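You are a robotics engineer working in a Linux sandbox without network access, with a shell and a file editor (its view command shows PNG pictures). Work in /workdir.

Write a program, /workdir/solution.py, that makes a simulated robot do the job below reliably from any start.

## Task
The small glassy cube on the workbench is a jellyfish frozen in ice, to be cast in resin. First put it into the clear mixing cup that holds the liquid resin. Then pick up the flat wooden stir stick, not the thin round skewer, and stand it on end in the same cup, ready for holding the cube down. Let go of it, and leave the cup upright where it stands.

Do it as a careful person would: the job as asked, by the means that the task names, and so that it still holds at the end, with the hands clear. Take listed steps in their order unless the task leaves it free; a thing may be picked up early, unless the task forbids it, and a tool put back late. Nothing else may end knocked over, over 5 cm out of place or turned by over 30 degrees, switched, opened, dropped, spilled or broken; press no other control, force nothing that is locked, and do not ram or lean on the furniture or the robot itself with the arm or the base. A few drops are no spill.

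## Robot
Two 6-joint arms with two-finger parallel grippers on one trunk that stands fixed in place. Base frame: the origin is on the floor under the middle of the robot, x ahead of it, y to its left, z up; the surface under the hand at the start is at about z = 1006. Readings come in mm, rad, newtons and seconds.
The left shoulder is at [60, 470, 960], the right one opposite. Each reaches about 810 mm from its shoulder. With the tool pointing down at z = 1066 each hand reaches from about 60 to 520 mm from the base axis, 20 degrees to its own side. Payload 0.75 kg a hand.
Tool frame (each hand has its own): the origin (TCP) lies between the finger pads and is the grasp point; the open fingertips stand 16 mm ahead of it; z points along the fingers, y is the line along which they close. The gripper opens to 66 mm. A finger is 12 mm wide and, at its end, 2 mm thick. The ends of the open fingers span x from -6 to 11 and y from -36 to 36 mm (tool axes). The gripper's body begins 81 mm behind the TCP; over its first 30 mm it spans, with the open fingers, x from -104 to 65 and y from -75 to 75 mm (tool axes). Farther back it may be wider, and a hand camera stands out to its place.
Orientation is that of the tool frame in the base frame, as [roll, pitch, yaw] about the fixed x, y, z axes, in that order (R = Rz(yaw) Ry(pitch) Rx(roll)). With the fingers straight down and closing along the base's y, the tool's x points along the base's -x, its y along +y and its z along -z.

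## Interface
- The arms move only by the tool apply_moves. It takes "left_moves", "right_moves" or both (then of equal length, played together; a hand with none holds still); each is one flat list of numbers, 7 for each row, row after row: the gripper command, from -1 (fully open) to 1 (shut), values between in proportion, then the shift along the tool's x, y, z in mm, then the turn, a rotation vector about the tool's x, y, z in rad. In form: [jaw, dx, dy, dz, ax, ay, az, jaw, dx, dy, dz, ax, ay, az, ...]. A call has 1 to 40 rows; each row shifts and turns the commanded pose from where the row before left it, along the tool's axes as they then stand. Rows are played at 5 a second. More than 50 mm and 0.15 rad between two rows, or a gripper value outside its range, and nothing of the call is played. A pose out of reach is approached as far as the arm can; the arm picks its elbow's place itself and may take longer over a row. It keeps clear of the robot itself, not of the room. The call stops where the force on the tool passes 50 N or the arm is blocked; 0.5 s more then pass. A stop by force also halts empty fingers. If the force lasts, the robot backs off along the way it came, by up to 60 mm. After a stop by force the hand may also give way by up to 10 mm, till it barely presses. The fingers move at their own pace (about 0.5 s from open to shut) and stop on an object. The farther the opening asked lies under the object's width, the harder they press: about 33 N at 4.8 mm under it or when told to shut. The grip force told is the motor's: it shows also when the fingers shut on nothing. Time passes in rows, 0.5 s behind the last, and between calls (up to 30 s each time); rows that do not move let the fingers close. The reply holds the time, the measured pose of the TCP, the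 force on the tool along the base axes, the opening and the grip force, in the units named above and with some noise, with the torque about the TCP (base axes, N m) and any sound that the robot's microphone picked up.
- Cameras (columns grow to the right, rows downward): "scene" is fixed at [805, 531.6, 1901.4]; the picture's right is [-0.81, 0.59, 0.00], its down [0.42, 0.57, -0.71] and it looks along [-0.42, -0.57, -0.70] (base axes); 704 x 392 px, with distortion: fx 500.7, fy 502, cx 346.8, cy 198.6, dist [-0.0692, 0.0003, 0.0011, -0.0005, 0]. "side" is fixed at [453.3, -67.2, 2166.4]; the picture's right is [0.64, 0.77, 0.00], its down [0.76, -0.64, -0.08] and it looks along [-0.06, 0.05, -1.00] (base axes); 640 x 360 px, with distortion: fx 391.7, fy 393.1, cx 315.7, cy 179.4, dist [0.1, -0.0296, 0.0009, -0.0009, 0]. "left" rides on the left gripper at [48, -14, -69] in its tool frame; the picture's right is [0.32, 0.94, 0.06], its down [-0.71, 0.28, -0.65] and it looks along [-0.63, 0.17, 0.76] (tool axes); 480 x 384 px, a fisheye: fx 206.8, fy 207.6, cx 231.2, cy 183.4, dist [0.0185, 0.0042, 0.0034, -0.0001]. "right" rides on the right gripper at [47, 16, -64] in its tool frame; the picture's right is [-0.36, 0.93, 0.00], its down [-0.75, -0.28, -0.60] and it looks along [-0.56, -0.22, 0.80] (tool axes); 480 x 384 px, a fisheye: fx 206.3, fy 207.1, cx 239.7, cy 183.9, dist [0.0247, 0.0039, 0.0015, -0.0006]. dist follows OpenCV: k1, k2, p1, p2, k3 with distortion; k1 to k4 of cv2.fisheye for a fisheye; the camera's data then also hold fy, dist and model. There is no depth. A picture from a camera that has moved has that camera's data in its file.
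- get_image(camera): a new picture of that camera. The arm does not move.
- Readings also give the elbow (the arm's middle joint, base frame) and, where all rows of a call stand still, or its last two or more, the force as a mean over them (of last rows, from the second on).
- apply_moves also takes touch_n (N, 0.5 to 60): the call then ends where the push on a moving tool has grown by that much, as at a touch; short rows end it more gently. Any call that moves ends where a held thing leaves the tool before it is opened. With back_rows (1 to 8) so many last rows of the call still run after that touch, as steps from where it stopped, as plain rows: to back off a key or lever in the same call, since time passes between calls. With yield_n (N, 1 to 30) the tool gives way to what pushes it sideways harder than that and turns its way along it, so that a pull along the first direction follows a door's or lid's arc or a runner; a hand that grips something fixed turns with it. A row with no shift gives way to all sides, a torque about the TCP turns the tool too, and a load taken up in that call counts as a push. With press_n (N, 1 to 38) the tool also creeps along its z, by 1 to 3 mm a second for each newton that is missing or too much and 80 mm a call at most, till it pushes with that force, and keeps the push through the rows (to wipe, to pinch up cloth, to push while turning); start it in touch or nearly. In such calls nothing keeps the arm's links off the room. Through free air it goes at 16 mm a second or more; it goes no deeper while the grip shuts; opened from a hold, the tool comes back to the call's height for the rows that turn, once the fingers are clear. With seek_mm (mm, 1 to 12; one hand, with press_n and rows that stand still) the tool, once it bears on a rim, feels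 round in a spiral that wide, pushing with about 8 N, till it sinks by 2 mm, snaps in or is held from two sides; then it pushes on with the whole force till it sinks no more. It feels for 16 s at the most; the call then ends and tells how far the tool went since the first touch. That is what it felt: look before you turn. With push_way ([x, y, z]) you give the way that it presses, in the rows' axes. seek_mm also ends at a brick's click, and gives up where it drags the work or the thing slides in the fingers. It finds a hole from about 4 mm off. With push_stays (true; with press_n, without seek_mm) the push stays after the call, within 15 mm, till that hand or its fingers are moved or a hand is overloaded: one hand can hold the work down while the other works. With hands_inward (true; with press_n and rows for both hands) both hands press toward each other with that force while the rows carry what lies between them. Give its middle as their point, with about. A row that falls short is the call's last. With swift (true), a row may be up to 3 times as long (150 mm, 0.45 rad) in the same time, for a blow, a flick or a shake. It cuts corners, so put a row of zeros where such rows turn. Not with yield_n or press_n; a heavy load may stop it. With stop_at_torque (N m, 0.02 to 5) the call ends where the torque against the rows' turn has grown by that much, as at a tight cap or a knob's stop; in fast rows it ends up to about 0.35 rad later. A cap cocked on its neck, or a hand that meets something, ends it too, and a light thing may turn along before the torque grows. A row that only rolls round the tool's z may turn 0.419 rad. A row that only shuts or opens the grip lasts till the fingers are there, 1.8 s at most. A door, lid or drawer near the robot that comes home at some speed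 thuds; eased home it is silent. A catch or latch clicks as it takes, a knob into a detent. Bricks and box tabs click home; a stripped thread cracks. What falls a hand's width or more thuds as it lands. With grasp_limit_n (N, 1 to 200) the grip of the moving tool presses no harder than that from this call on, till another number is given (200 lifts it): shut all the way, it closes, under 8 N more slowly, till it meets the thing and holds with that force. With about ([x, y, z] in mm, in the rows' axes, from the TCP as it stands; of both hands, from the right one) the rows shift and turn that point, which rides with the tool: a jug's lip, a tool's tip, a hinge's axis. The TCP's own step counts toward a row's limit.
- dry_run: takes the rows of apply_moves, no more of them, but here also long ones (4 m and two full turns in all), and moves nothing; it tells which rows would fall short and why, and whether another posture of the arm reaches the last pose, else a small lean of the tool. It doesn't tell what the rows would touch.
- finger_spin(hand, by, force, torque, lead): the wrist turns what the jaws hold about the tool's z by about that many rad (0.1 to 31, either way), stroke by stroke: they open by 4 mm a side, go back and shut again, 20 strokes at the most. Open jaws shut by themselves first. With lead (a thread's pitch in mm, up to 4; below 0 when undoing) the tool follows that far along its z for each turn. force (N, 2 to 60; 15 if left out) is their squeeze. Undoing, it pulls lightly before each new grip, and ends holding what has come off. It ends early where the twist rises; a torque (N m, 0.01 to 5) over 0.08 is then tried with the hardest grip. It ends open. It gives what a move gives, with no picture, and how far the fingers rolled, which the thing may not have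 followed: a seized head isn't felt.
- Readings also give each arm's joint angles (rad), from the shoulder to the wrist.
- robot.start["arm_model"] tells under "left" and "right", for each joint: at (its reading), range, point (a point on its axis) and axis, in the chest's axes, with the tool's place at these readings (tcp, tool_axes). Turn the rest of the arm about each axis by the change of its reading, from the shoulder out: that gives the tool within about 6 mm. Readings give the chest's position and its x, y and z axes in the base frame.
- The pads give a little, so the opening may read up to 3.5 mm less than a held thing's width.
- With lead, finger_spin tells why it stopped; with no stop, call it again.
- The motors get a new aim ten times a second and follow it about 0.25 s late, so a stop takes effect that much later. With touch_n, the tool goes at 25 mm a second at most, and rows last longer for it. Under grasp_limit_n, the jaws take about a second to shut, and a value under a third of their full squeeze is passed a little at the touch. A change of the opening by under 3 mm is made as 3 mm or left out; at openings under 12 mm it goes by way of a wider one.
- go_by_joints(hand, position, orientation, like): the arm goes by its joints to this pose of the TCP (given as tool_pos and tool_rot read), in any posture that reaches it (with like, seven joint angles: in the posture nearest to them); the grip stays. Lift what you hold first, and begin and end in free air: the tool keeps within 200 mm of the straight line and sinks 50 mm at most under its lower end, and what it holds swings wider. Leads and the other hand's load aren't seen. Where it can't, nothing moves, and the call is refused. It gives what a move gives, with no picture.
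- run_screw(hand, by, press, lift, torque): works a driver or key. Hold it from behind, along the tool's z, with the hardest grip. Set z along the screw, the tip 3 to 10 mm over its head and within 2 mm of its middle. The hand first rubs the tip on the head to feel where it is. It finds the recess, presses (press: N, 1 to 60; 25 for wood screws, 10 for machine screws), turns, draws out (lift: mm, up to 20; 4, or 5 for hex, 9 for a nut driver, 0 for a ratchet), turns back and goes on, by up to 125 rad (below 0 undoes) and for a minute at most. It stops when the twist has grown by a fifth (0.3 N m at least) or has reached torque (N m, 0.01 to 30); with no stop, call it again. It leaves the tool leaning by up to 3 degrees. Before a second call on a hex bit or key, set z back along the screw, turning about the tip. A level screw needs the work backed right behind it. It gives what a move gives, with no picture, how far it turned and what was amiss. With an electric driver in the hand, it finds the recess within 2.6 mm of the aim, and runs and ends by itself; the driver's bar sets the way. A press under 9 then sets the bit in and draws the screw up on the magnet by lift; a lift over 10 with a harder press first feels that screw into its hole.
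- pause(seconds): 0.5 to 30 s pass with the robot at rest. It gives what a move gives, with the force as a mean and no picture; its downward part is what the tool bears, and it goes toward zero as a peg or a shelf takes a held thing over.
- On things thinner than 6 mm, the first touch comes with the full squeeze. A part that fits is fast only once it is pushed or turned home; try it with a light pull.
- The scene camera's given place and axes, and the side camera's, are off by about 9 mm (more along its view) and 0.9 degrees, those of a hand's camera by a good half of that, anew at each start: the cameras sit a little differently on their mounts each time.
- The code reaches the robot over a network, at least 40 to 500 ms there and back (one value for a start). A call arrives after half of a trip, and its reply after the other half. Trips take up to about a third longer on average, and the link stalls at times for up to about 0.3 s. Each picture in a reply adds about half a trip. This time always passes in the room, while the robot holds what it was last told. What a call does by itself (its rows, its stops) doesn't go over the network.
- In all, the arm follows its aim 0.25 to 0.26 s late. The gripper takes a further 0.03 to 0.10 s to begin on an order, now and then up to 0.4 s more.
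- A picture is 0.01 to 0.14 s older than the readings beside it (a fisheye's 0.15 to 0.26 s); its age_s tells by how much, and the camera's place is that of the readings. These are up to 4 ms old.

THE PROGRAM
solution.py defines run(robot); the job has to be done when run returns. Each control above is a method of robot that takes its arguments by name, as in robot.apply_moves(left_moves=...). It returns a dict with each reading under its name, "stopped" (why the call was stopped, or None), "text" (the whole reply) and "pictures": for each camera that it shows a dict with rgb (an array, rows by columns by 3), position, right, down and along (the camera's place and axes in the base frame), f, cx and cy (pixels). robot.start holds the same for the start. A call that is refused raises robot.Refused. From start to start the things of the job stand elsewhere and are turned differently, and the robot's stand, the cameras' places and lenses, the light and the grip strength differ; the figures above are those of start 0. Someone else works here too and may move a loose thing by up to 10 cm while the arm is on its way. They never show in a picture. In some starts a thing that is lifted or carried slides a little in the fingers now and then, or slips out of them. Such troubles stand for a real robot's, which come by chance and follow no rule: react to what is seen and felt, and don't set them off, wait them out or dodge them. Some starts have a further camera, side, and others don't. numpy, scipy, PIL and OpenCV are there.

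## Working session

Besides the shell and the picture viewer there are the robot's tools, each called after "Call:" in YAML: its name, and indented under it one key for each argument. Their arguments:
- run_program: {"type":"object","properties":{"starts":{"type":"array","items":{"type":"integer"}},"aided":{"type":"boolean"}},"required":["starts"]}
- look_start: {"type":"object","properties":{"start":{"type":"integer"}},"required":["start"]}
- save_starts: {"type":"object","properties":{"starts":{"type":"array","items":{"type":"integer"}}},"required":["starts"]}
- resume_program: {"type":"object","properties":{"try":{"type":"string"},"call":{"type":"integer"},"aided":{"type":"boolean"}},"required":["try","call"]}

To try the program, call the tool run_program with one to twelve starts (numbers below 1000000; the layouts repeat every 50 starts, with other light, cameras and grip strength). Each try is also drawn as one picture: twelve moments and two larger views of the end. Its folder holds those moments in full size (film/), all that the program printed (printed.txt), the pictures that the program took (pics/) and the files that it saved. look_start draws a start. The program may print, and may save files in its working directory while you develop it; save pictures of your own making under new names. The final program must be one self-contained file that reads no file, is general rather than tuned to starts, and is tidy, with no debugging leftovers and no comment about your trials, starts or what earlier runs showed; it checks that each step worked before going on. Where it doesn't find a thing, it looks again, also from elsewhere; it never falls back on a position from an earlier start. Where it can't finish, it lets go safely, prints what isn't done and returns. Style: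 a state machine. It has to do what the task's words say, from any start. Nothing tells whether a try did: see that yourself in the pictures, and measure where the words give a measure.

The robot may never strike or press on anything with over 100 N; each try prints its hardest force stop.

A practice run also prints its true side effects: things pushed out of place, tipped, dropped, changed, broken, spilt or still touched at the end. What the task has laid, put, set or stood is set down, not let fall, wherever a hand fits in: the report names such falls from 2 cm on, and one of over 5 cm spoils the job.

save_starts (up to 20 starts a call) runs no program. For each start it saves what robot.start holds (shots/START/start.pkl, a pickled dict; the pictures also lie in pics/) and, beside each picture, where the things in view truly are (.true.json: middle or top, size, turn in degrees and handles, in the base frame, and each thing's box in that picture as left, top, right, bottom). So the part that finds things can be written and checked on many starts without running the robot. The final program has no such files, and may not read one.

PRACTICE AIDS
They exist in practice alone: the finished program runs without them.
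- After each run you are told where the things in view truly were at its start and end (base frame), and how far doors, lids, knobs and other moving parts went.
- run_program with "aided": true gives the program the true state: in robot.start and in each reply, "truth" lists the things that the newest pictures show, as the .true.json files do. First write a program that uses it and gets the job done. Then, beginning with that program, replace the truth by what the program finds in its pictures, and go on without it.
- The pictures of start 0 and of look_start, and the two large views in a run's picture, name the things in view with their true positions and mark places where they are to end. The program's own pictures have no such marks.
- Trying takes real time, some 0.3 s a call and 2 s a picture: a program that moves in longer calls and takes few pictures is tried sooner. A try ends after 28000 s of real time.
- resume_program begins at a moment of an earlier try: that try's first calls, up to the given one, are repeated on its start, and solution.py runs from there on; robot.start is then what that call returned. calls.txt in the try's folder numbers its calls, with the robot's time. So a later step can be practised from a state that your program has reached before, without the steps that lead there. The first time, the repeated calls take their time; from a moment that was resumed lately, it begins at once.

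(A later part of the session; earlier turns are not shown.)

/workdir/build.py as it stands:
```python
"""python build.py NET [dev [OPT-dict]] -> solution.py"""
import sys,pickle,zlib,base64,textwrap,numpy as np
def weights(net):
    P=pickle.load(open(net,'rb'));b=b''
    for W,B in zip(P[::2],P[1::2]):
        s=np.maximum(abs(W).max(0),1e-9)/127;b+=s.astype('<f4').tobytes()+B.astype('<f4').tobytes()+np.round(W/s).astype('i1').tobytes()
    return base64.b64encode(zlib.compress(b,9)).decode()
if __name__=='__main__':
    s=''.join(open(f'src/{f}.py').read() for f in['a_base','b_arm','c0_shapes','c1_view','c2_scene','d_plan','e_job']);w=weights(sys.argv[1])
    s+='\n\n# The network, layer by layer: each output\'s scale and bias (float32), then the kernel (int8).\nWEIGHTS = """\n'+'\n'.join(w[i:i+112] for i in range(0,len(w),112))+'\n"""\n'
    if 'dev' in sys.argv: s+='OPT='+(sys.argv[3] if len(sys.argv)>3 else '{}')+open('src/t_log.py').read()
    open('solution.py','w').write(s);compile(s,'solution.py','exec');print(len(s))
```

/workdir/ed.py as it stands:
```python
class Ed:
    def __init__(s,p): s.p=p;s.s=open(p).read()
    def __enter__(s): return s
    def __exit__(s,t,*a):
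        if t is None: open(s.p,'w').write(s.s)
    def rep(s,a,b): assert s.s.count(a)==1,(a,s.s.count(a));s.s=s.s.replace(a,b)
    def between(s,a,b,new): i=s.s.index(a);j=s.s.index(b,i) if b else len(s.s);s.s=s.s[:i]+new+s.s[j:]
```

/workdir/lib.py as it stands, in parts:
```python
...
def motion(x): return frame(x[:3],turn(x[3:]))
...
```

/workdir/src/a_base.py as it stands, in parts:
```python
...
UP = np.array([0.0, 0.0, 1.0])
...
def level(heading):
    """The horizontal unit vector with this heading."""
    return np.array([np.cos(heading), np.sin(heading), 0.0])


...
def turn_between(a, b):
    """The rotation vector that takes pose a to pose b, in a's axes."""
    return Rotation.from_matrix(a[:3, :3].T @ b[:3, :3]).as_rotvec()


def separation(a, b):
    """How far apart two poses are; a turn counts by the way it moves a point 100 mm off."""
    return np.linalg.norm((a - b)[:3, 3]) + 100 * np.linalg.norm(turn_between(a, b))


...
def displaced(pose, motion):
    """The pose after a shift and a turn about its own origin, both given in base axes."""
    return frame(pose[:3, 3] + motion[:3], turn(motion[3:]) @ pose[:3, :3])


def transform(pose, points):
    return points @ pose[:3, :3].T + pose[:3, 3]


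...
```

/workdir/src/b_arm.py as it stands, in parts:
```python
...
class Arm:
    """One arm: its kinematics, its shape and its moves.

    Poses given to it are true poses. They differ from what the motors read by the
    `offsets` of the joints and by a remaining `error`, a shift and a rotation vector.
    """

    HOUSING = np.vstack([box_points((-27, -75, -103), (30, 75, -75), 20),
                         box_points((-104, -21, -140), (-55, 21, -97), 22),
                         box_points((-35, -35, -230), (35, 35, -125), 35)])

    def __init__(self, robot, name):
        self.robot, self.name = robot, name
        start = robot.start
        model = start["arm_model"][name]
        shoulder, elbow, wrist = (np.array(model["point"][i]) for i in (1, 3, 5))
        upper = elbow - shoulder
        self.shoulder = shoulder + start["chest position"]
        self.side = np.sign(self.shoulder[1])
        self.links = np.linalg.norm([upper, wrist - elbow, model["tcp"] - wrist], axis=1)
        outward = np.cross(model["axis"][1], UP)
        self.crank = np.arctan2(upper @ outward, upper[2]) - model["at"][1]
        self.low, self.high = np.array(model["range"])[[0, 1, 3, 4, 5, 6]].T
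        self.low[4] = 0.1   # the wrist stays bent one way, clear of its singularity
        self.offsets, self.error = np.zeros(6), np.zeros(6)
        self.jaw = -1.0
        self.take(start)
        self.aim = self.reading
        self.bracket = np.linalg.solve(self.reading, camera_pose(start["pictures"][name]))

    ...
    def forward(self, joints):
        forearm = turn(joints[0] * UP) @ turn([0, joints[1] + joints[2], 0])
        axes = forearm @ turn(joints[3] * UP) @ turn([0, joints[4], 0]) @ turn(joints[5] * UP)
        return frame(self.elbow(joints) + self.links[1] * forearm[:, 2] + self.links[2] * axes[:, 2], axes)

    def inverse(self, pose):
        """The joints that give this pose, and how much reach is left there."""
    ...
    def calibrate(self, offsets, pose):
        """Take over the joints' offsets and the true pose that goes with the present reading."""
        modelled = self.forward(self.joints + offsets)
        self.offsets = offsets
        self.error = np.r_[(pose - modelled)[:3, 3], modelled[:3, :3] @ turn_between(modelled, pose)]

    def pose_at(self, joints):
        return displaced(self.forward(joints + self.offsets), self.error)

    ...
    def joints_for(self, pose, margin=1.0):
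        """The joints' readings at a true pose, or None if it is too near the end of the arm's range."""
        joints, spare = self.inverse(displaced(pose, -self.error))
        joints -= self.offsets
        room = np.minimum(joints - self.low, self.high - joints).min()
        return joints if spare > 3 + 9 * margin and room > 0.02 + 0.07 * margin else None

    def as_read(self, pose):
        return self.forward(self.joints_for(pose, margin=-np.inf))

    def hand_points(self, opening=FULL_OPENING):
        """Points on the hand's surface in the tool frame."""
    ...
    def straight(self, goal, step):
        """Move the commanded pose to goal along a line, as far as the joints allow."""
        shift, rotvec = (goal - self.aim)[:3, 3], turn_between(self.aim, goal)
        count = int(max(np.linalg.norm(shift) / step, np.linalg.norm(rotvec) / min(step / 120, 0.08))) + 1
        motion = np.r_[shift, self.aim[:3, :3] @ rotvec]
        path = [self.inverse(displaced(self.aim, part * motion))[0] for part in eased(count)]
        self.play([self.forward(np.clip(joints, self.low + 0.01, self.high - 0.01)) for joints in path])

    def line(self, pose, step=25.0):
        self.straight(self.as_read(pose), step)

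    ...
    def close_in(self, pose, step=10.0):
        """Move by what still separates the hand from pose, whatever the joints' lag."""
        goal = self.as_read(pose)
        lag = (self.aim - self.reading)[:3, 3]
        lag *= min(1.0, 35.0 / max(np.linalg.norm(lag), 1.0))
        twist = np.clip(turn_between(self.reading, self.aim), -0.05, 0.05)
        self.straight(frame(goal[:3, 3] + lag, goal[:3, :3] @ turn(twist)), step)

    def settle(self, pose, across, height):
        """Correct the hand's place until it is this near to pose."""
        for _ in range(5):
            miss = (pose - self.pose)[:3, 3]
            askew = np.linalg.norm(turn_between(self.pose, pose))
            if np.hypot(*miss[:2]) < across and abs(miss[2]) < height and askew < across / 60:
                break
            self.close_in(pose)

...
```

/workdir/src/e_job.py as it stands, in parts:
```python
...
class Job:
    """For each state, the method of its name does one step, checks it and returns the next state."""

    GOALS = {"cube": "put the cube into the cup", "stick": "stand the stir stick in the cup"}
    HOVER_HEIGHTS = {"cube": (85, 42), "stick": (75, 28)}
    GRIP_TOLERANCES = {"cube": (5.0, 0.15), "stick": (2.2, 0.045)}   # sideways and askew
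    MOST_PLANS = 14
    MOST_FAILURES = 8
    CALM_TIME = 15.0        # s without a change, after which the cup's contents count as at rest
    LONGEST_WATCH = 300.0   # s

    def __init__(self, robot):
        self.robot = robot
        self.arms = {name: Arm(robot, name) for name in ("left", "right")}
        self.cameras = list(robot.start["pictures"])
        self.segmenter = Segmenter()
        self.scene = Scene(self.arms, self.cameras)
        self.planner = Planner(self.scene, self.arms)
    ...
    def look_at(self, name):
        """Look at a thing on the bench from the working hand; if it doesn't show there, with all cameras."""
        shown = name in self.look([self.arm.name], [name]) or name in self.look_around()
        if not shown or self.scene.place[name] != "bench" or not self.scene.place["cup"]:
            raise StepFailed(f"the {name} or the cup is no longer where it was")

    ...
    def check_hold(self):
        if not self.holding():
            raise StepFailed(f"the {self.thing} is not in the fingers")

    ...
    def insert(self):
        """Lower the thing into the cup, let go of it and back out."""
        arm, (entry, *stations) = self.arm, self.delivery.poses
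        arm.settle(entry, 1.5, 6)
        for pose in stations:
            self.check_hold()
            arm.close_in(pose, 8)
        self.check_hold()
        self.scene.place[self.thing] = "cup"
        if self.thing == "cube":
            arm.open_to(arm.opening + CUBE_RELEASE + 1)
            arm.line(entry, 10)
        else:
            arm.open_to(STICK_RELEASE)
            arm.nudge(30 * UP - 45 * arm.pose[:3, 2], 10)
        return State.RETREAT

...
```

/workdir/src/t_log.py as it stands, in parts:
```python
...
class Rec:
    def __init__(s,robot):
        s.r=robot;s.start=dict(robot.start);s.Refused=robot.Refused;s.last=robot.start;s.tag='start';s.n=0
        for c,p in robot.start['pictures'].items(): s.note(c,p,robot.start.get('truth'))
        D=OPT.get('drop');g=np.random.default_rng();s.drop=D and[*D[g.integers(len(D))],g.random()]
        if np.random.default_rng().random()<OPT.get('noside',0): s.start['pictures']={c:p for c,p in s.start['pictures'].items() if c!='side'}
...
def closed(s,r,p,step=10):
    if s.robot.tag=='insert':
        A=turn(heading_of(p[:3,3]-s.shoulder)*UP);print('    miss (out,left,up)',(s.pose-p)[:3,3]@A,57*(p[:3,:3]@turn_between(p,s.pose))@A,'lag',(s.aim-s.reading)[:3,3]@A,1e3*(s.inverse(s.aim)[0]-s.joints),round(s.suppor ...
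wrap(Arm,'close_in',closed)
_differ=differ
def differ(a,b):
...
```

Call:
run_program:
  starts: [210,204,212]
  aided: true

```text
start 210: the program ran to its end; ended at 289 s after 204 calls; force stops 0; side effects: none; picture: runs/028_start210/film.png
truly, at the start (base frame, mm): jellyfish ice cube middle [421.0, 173.0, 932.0], turned -122.0 degrees; mixing cup middle [437.0, -1.0, 978.0], turned -71.0 degrees; stir stick middle [451.0, -190.0, 914.0], turned -101.0 degrees; sanding block middle [480.0, -374.0, 926.0], turned -45.0 degrees; sanding block middle [552.0, -481.0, 926.0], turned -48.0 degrees; stick tin middle [383.0, -189.0, 970.0], turned -53.0 degrees; kitchen scale tare button middle [613.0, 526.0, 932.0], slid to -0.0 (shut 0.0, open 2.0); hard felt polishing block middle [641.0, -408.0, 928.0], turned -147.0 degrees; spare mixing cup middle [681.0, 348.0, 976.0], turned -27.0 degrees
truly, at the end (base frame, mm): jellyfish ice cube middle [451.0, 3.0, 987.0], turned -162.0 degrees; mixing cup middle [437.0, -1.0, 978.0], turned -71.0 degrees; stir stick middle [405.0, -8.0, 1017.0], turned -124.0 degrees; stick tin middle [383.0, -189.0, 970.0], turned -53.0 degrees; sanding block middle [480.0, -374.0, 926.0], turned -45.0 degrees; sanding block middle [552.0, -481.0, 926.0], turned -48.0 degrees
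truly, parts that move: kitchen scale tare button slides from 0 (shut) to 2 (open) mm: -0 at the start, -0 to -0 on the way, -0 at the end
Done: put the cube into the cup
Done: stand the stir stick in the cup

start 204: the program ran to its end; ended at 197 s after 149 calls; force stops 0; side effects: none; picture: runs/028_start204/film.png
truly, at the start (base frame, mm): jellyfish ice cube middle [348.0, 191.0, 893.0], turned 43.0 degrees; mixing cup middle [457.0, 103.0, 939.0], turned -100.0 degrees; stir stick middle [450.0, -95.0, 875.0], turned -107.0 degrees; sanding block middle [447.0, -439.0, 886.0], turned -55.0 degrees; hard felt polishing block middle [546.0, -395.0, 888.0], turned -86.0 degrees; vent valve middle [550.0, -722.0, 1025.0], turned to 0.0 degrees (shut 0.0, open 90.0); stick tin middle [382.0, -87.0, 931.0], turned -92.0 degrees; sanding block middle [510.0, -235.0, 886.0], turned -58.0 degrees; vacuum chamber lid middle [676.0, -625.0, 1035.0], turned to -0.0 degrees (shut 0.0, open 105.0); pump valve middle [552.0, -806.0, 1025.0], turned to 0.0 degrees (shut 0.0, open 90.0)
truly, at the end (base frame, mm): jellyfish ice cube middle [469.0, 110.0, 949.0], turned -54.0 degrees; mixing cup middle [458.0, 101.0, 939.0], turned -101.0 degrees; stir stick middle [431.0, 84.0, 977.0], turned -137.0 degrees; sanding block middle [447.0, -439.0, 886.0], turned -55.0 degrees; stick tin middle [382.0, -87.0, 931.0], turned -92.0 degrees; sanding block middle [510.0, -235.0, 886.0], turned -58.0 degrees; hard felt polishing block middle [546.0, -395.0, 888.0], turned -86.0 degrees
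truly, parts that move: vent valve turns from 0 (shut) to 90 (open) degrees: 0 at the start, 0 to 0 on the way, 0 at the end; vacuum chamber lid turns from 0 (shut) to 105 (open) degrees: -0 at the start, -0 to -0 on the way, -0 at the end; pump valve turns from 0 (shut) to 90 (open) degrees: 0 at the start, 0 to 0 on the way, 0 at the end
Done: put the cube into the cup
Done: stand the stir stick in the cup

start 212: the program ran to its end; ended at 457 s after 372 calls; force stops 0; side effects: none; picture: runs/028_start212/film.png
truly, at the start (base frame, mm): jellyfish ice cube middle [504.0, 199.0, 833.0], turned -123.0 degrees; mixing cup middle [564.0, -66.0, 874.0], turned -16.0 degrees; stir stick middle [583.0, -241.0, 817.0], turned -96.0 degrees; stick tin middle [526.0, -251.0, 867.0], turned -69.0 degrees
truly, at the end (base frame, mm): jellyfish ice cube middle [578.0, -67.0, 892.0], turned 175.0 degrees; mixing cup middle [565.0, -67.0, 874.0], turned -16.0 degrees; stir stick middle [539.0, -65.0, 906.0], turned -147.0 degrees; stick tin middle [526.0, -251.0, 867.0], turned -69.0 degrees; kitchen scale tare button middle [581.0, 279.0, 833.0], slid to -0.0 (shut 0.0, open 2.0); measuring beaker middle [519.0, 569.0, 845.0], turned -7.0 degrees
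truly, parts that move: kitchen scale tare button slides from 0 (shut) to 2 (open) mm: -0 at the start, -0 to -0 on the way, -0 at the end; resin pump slides from 0 (shut) to 25 (open) mm: -0 at the start, -0 to -0 on the way, -0 at the end; curing box drawer slides from 0 (shut) to 117 (open) mm: 0 at the start, 0 to 0 on the way, 0 at the end
Done: put the cube into the cup
Done: stand the stir stick in the cup
```

```bash
cd /workdir && for f in runs/028*/out.txt; do echo $f; sed -n '/^INSERT/,/^VERIFY\|^WATCH/p' $f | cut -c1-170 | tr -s ' '; done
```

```text
runs/028_start204/out.txt
INSERT 48 t 64.7 cpu 11.3
 spy 50 47.2 [(' cube', 457, 104, 1045, 48, 10, 1021), ('g cup', 457, 103, 939, -100, 0, 874)]
 miss (out,left,up) [-0.5 1.1 0.4] [-0. 0.3 -0. ] lag [ 2.7 -2.6 -1.9] [ -4.4 -3.3 13.9 -1. -22.2 -5.5] -7
 spy 52 47.2 [(' cube', 460, 100, 965, 48, 13, 940), ('g cup', 457, 102, 940, -100, 0, 874)]
 miss (out,left,up) [ 4.5 -0.3 -11.4] [-0.1 0.3 0.3] lag [-1.8 -2.2 9.5] [ -4.1 -23.9 11.7 0.1 -4.6 -0.1] 2
 spy 54 50.2 [(' cube', 455, 107, 947, -56, 177, 926), ('g cup', 458, 101, 940, -101, 0, 873)]
 spy 56 55.1 [(' cube', 453, 110, 947, -56, 177, 925), ('g cup', 458, 101, 939, -101, 0, 874)]
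RETREAT 56 t 79.5 cpu 11.4
 spy 58 66.0 [(' cube', 452, 112, 947, -55, 177, 925), ('g cup', 458, 101, 939, -101, 0, 874)]
VERIFY 58 t 81.0 cpu 11.4
INSERT 113 t 148.8 cpu 16.4
 spy 115 21.8 [('stick', 442, 94, 1067, -166, 94, 963), ('g cup', 458, 101, 939, -101, 0, 874)]
 miss (out,left,up) [ 7.9 -1. -24.4] [-0.3 1.7 -0. ] lag [-8.1 -2.4 28.4] [ -3. -42.9 -1.9 4.5 -1.8 3. ] -1
 spy 117 21.8 [('stick', 417, 75, 1091, -153, 96, 986), ('g cup', 458, 101, 939, -101, 0, 874)]
 miss (out,left,up) [ 0.3 -2.3 2.4] [-0.2 -0.3 -0.3] lag [-8.4 0. 26. ] [ 0.4 -39.9 -6.3 12.4 0.5 -5.3] -2
 spy 119 21.8 [('stick', 416, 76, 1061, -155, 96, 957), ('g cup', 458, 101, 939, -101, 0, 874)]
 miss (out,left,up) [-1.5 1.3 1.3] [-0.2 0.2 0.1] lag [-6.9 -1.3 24.7] [ -2.7 -40.9 0.9 7.2 -7.6 5.9] -2
 spy 121 21.8 [('stick', 419, 77, 1034, -144, 97, 930), ('g cup', 458, 101, 939, -101, 0, 874)]
 miss (out,left,up) [-4.4 0.6 13.9] [ 0.5 -1.1 0.1] lag [-2.5 -1.9 10.9] [ -3.7 -19.7 6. -8.3 -9.2 17. ] 1
 spy 123 21.8 [('stick', 425, 81, 990, -145, 98, 886), ('g cup', 458, 101, 939, -101, 0, 874)]
 miss (out,left,up) [-2.7 -0.5 12.7] [ 0.1 -1.6 0. ] lag [ 0.1 -1.4 -1.8] [-3.7 1.2 0.6 9.2 -3.9 -2.9] 6
 spy 125 44.6 [('stick', 431, 83, 977, -138, 111, 879), ('g cup', 458, 101, 939, -101, 0, 874)]
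 spy 127 44.6 [('stick', 431, 84, 977, -137, 112, 879), ('g cup', 458, 101, 939, -101, 0, 874)]
RETREAT 127 t 167.7 cpu 16.5
 spy 129 44.6 [('stick', 431, 84, 977, -137, 112, 879), ('g cup', 458, 101, 939, -101, 0, 874)]
 spy 131 65.7 [('stick', 431, 84, 977, -137, 112, 879), ('g cup', 458, 101, 939, -101, 0, 874)]
 spy 133 65.7 [('stick', 431, 84, 977, -137, 112, 879), ('g cup', 458, 101, 939, -101, 0, 874)]
WATCH 133 t 178.1 cpu 16.6
runs/028_start210/out.txt
INSERT 46 t 66.7 cpu 8.5
 spy 48 47.0 [(' cube', 445, -10, 1073, -142, 9, 1049), ('g cup', 437, -1, 978, -71, 0, 912)]
 miss (out,left,up) [ 2.8 0.7 -4.2] [0. 0.5 0.2] lag [-2.9 -1.7 8.8] [ 0.3 -29.7 29.4 -9.7 -18.7 -4.3] 0
 spy 50 47.0 [(' cube', 444, -11, 1066, -142, 9, 1043), ('g cup', 437, -1, 978, -71, 0, 912)]
 miss (out,left,up) [ 2.6 -0.9 -10.7] [0.1 1.3 0.2] lag [-5.5 -0.8 19.4] [ 3.3 -55.9 46.9 -14.4 -32.4 2.1] 6
 spy 52 47.0 [(' cube', 442, -11, 1068, -142, 9, 1045), ('g cup', 437, -1, 978, -71, 0, 912)]
 miss (out,left,up) [ 1.4 -2.1 -8.9] [-0.3 0.6 -0.4] lag [-6.9 1.4 28.4] [ 4.6 -56.3 19.6 -7.7 -15.5 -1.3] 0
 spy 54 47.0 [(' cube', 443, -8, 1075, -142, 9, 1051), ('g cup', 437, -1, 978, -71, 0, 912)]
 miss (out,left,up) [-0.1 -0.6 -2.6] [ 0. 0.5 -0.3] lag [-6.8 2. 31. ] [ 4.8 -56. 12.5 -5.1 -14.9 -5.5] -11
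 spy 56 47.0 [(' cube', 442, -4, 1033, -141, 6, 1010), ('g cup', 437, -1, 978, -71, 0, 912)]
 miss (out,left,up) [-4.3 1.6 17.4] [ 0. -1.5 0.4] lag [-2.5 0.3 13.5] [ 2.9 -27. 9.2 -7.6 -6.9 -0.4] 5
 spy 58 55.1 [(' cube', 440, -5, 982, -149, 10, 957), ('g cup', 437, -1, 978, -71, 0, 912)]
 spy 60 55.1 [(' cube', 440, -4, 986, -149, 5, 963), ('g cup', 437, -1, 978, -71, 0, 912)]
RETREAT 60 t 82.3 cpu 8.5
 spy 62 65.9 [(' cube', 440, -4, 986, -149, 5, 963), ('g cup', 437, -1, 978, -71, 0, 912)]
VERIFY 62 t 83.8 cpu 8.5
INSERT 116 t 156.2 cpu 12.8
 spy 118 21.8 [('stick', 421, -10, 1161, -157, 95, 1056), ('g cup', 437, -1, 978, -71, 0, 912)]
 miss (out,left,up) [ 1.5 -0.6 -7.9] [-0.5 0.6 0.1] lag [-3.9 -3.1 10.6] [ -7.1 -13.8 -10.8 16.2 0.4 -3.9] -5
 spy 120 21.8 [('stick', 420, -10, 1167, -151, 95, 1063), ('g cup', 437, -1, 978, -71, 0, 912)]
 miss (out,left,up) [ 0.4 -0.3 -0.7] [-0.1 0.3 0.3] lag [-4.3 -2.8 11.2] [ -4.2 -13.3 -11.4 7.1 2.8 8.4] -5
 spy 122 21.8 [('stick', 420, -8, 1122, -155, 95, 1017), ('g cup', 437, -1, 978, -71, 0, 912)]
 miss (out,left,up) [ 4.9 -0.4 -8.8] [ 0. 1. -0.9] lag [-9.4 -2.3 20.1] [ -4.7 -42.8 9.1 10.1 -15.1 0.6] -2
 spy 124 21.8 [('stick', 392, -22, 1129, -146, 96, 1025), ('g cup', 437, -1, 978, -71, 0, 912)]
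 miss (out,left,up) [-0.4 1.1 2.2] [ 0.3 -0.2 0.2] lag [-9. -3.1 17.8] [ -4.3 -38.5 6.5 3.8 -10.3 0.9] -2
 spy 126 21.8 [('stick', 394, -22, 1100, -150, 96, 996), ('g cup', 437, -1, 978, -71, 0, 912)]
 miss (out,left,up) [-1.5 1.6 1.6] [-0.2 -0.3 0.2] lag [-7.4 -4.8 16.2] [ -9. -35.7 5.1 9.3 -10.1 -1.9] -2
 spy 128 21.8 [('stick', 399, -23, 1070, -144, 96, 966), ('g cup', 437, -1, 978, -71, 0, 912)]
 miss (out,left,up) [-4.1 -2.3 10.3] [ 0.2 -1.1 0. ] lag [-3.2 -2.4 5.8] [ -5.9 -16.9 6.2 7.5 -7.8 0.9] 2
 spy 130 21.8 [('stick', 403, -19, 1027, -143, 96, 923), ('g cup', 437, -1, 978, -71, 0, 912)]
 miss (out,left,up) [-2.9 -0.9 9. ] [ 0.3 -1.3 -0.2] lag [-0.1 -1.6 -3.3] [ -6.4 0.6 3. 17.5 -8.2 -13.5] 6
 spy 132 44.8 [('stick', 407, -11, 1017, -126, 112, 919), ('g cup', 437, -1, 978, -71, 0, 912)]
 spy 134 44.8 [('stick', 405, -6, 1017, -127, 113, 920), ('g cup', 437, -1, 978, -71, 0, 912)]
RETREAT 134 t 179.0 cpu 13.0
 spy 136 44.8 [('stick', 405, -7, 1017, -127, 113, 920), ('g cup', 437, -1, 978, -71, 0, 912)]
 spy 138 65.9 [('stick', 405, -7, 1017, -127, 113, 920), ('g cup', 437, -1, 978, -71, 0, 912)]
 spy 140 65.9 [('stick', 405, -7, 1017, -127, 113, 920), ('g cup', 437, -1, 978, -71, 0, 912)]
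WATCH 140 t 190.0 cpu 13.0
runs/028_start212/out.txt
INSERT 50 t 60.6 cpu 9.6
 spy 52 42.2 [(' cube', 570, -72, 970, -137, 30, 943), ('g cup', 564, -66, 874, -16, 0, 815)]
 miss (out,left,up) [-0.7 1. -2.6] [-0. 0.6 0.1] lag [0.3 0. 1.4] [ -2.7 -11.7 24.2 13.6 -25.2 -6.9] -3
 spy 54 42.2 [(' cube', 572, -73, 931, -137, 34, 904), ('g cup', 565, -67, 874, -16, 0, 815)]
 miss (out,left,up) [0.6 1.1 4.3] [ 0. -0.9 0.2] lag [-0.4 -1.2 -2.9] [-3.8 0.9 5.6 12.6 -3.2 -6.1] 4
 spy 56 50.2 [(' cube', 568, -65, 890, -158, 13, 866), ('g cup', 565, -67, 874, -16, 0, 815)]
 spy 58 50.2 [(' cube', 570, -69, 890, -164, 12, 866), ('g cup', 565, -67, 874, -16, 0, 815)]
RETREAT 58 t 69.6 cpu 9.6
 spy 60 66.0 [(' cube', 570, -69, 890, -164, 13, 866), ('g cup', 565, -67, 874, -16, 0, 815)]
VERIFY 60 t 70.7 cpu 9.7
INSERT 128 t 140.5 cpu 14.1
 spy 130 19.5 [('stick', 552, -69, 1033, -170, 95, 940), ('g cup', 565, -67, 874, -16, 0, 815)]
 miss (out,left,up) [ 2.7 0.5 -14.1] [-0.3 1.1 0. ] lag [-5.5 -1.6 18.5] [ -2.6 -36.2 8.7 -0.9 -7.5 -5.6] -2
 spy 132 19.5 [('stick', 551, -71, 1044, -166, 96, 951), ('g cup', 565, -67, 874, -16, 0, 815)]
 miss (out,left,up) [-0.1 -0.1 -3.5] [-0.1 0.4 0.3] lag [-5.4 -1.4 22.1] [ -0.9 -35.6 -0.6 -3. -1.9 -0.9] -8
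 spy 134 19.5 [('stick', 550, -74, 1020, -159, 96, 926), ('g cup', 565, -67, 874, -16, 0, 815)]
 miss (out,left,up) [-1.8 -3. 8.4] [ 0.2 -0.7 -0.5] lag [-3.6 1.6 13.7] [ 2.3 -26.9 8.2 -8.8 -8. 2.7] -1
 spy 136 19.5 [('stick', 522, -77, 1006, -165, 96, 912), ('g cup', 565, -67, 874, -16, 0, 815)]
 miss (out,left,up) [ 0.3 1.6 -1.1] [-0.2 0.1 0.4] lag [-3.9 0.1 14.8] [ 1.5 -28.8 5.6 -6.8 -1.3 4.6] -3
 spy 138 19.5 [('stick', 523, -79, 996, -156, 97, 903), ('g cup', 565, -67, 874, -16, 0, 815)]
 miss (out,left,up) [-4.7 0.1 16.7] [ 0.2 -1.7 0. ] lag [ 0.8 -0. -1.9] [-0.8 4.1 -0.8 -1. -1.9 -1.1] 4
 spy 140 19.5 [('stick', 530, -74, 942, -160, 96, 849), ('g cup', 565, -67, 874, -16, 0, 815)]
 miss (out,left,up) [1.4 0.6 3.9] [ 0.2 -0.7 -0.1] lag [-0.7 -0.7 -5.8] [-2.2 5.3 5.2 3.5 -4.4 -9.5] 5
 spy 142 19.5 [('stick', 533, -74, 913, -164, 96, 819), ('g cup', 565, -67, 874, -16, 0, 815)]
 miss (out,left,up) [1.9 0.4 2.9] [-0.2 -0.3 0.2] lag [-2.6 -1.1 -8.6] [-2. 5.6 11.7 4.4 -3.6 -4. ] 6
 spy 144 45.3 [('stick', 538, -68, 906, -159, 114, 820), ('g cup', 565, -67, 874, -16, 0, 815)]
 spy 146 45.3 [('stick', 539, -65, 906, -147, 116, 821), ('g cup', 565, -67, 874, -16, 0, 815)]
RETREAT 146 t 158.5 cpu 14.2
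 spy 148 45.3 [('stick', 539, -65, 906, -147, 116, 821), ('g cup', 565, -67, 874, -16, 0, 815)]
 spy 150 66.0 [('stick', 539, -65, 906, -147, 116, 821), ('g cup', 565, -67, 874, -16, 0, 815)]
 spy 152 66.0 [('stick', 539, -65, 906, -147, 116, 821), ('g cup', 565, -67, 874, -16, 0, 815)]
WATCH 152 t 168.0 cpu 14.3
```

```bash
cd /workdir
for s in 210 212; do sed -n '/^WATCH/,$p' runs/028_start$s/out.txt | head -2 | sed 's#/[0-9.]*##g'; done
```

```text
WATCH 140 t 190.0 cpu 13.0
 4.3! 1.8 2.3 4.5! 2.1 2.9 2.4 3.5! 3.3 2.9 3.3 2.9 3.4! 2.9 3.6! 2.4 3.2 3.0 3.5! 2.4 2.7 2.8 2.4 3.6! 2.6 2.3 3.3 2.1 2.4VERIFY 200 t 286.2 cpu 13.6
WATCH 152 t 168.0 cpu 14.3
 10.5! 9.1! 22.5! 20.5! 3.7 10.7! 9.2! 9.7! 11.8! 6.7! 9.9! 5.4 4.0 9.9! 10.2! 10.1! 11.2! 12.3! 9.4! 6.1! 9.3! 10.9! 6.7! 12.4! 6.4! 11.4! 7.4! 4.0 7.8! 9.4! 10.9! 11.5! 17.7! 21.3! 12.8! 12.8! 11.3! 12.8! 10.0! 3.7 4.3 8.4! 9.2! 7.3! 5.0 10.2! 6.7! 19.6! 22.8! 9.8! 10.1! 11.3! 12.0! 9.4! 9.0! 11.0! 10.4! 8.8! 4.6 10.5! 10.0! 8.3! 8.5! 10.6! 7.2! 10.3! 4.5 10.8! 7.7! 9.0! 9.5! 8.6! 4.6 8.7! 11.4! 8.7! 11.0! 3.3 7.1! 10.8! 3.7 11.4! 10.7! 11.2! 3.6 7.0! 3.6 9.0! 12.7! 3.5 11.3! 11.3! 13.0! 9.0! 5.2 9.3! 8.4! 8.0! 12.3! 10.2! 7.0! 3.0 3.0 3.3 3.0 3.1 3.0VERIFY 368 t 455.3 cpu 16.1
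```

```bash
cd /workdir && . ./env.sh && cp -r src src_bak2 && python - <<'E'
from ed import Ed
with Ed('src/a_base.py') as e:
    e.rep('''def transform(pose, points):''','''def motion_between(a, b):
    """The motion by which pose a is displaced to pose b."""
    return np.r_[(b - a)[:3, 3], a[:3, :3] @ turn_between(a, b)]


def transform(pose, points):''')
with Ed('src/b_arm.py') as e:
    e.between('''        modelled = self.forward(self.joints + offsets)''','''    def pose_at''','''        self.offsets = offsets
        self.error = motion_between(self.forward(self.joints + offsets), pose)

''')
    e.between('''        shift, rotvec = (goal - self.aim)''','''        path = [self.inverse(displaced''','''        motion = motion_between(self.aim, goal)
        distance, angle = np.linalg.norm(motion.reshape(2, 3), axis=1)
        count = int(max(distance / step, angle / min(step / 120, 0.08))) + 1
''')
    e.rep('''    def as_read(self, pose):
        return self.forward(self.joints_for(pose, margin=-np.inf))

''','')
    e.rep('''        self.straight(self.as_read(pose), step)''','''        self.straight(self.forward(self.joints_for(pose, margin=-np.inf)), step)''')
    e.rep('''        goal = self.as_read(pose)
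''','''        joints = self.joints_for(pose, margin=-np.inf)
        wanted, lead = np.array([joints[1], self.inverse(self.aim)[0][1]]) - self.joints[1]
        if abs(wanted) > 0.002:
            joints[1] += max(self.LEAD_DOWN - lead, 0) if wanted > 0 else min(self.LEAD_UP - lead, 0)
        goal = self.forward(joints)
''')
    e.rep('''    def __init__(self, robot, name):''','''    LEAD_DOWN, LEAD_UP = -0.003, -0.022   # the shoulder sticks while its command leads it by less

    def __init__(self, robot, name):''')
    e.rep('''(35, 35, -125), 35)])

''','''(35, 35, -125), 35)])
''')
    e.rep('''    def settle(self, pose, across, height):''','''    def creep(self, pose):
        """Go to pose along a line in short stages, making up for the joints' lag at each."""
        start = self.pose
        for part in np.linspace(0, 1, int(separation(start, pose) / 18) + 2)[1:]:
            self.close_in(displaced(start, part * motion_between(start, pose)))

    def settle(self, pose, across, height):''')
with Ed('src/e_job.py') as e:
    e.rep('''            arm.close_in(pose, 8)
        self.check_hold()
''','''            arm.creep(pose)
        arm.settle(stations[-1], 3, 4)
        self.check_hold()
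''')
    e.rep('''name in self.look([self.arm.name], [name])''','''name in self.look([self.arm.name], [name, *TAPER])''')
    e.rep("LONGEST_WATCH = 300.0","LONGEST_WATCH = 480.0")
with Ed('src/t_log.py') as e:
    e.rep("    if s.robot.tag=='insert':\n","    if s.robot.tag in OPT.get('miss',()):\n")
    e.rep("_differ=differ","""_look=Job.look
def look(j,cams,watched):
    m=j.robot.move;S=j.scene
    if m and j.robot.tag==m[2] and j.to_do and j.thing==m[1] and S.place[m[0]]=='bench':
        m[3]-=1
        if m[3]<0:
            g=np.random.default_rng();d=np.r_[g.uniform(30,100)*level(g.uniform(0,7)),g.normal(0,.3)*UP];r=_look(j,cams,watched);S.filter[m[0]]+=d;print('INJECTED belief shift',m,d);j.robot.move=None;return r
    return _look(j,cams,watched)
Job.look=look
_differ=differ""")
    e.rep("        D=OPT.get('drop');","        M=OPT.get('move');s.move=M and list(M[np.random.default_rng().integers(len(M))]);D=OPT.get('drop');")
E
python build.py nets/r2.pkl dev "dict(noside=.5,miss=['insert'],move=[('cube','cube','withdraw',0),('cube','cube','approach',0),('cup','cube','lift',0),('cup','cube','carry',0),('stick','cube','verify',0),('stick','stick','approach',0),('cup','stick','lift',0),('cup','stick','carry',0)])"
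```

```text
340106
```

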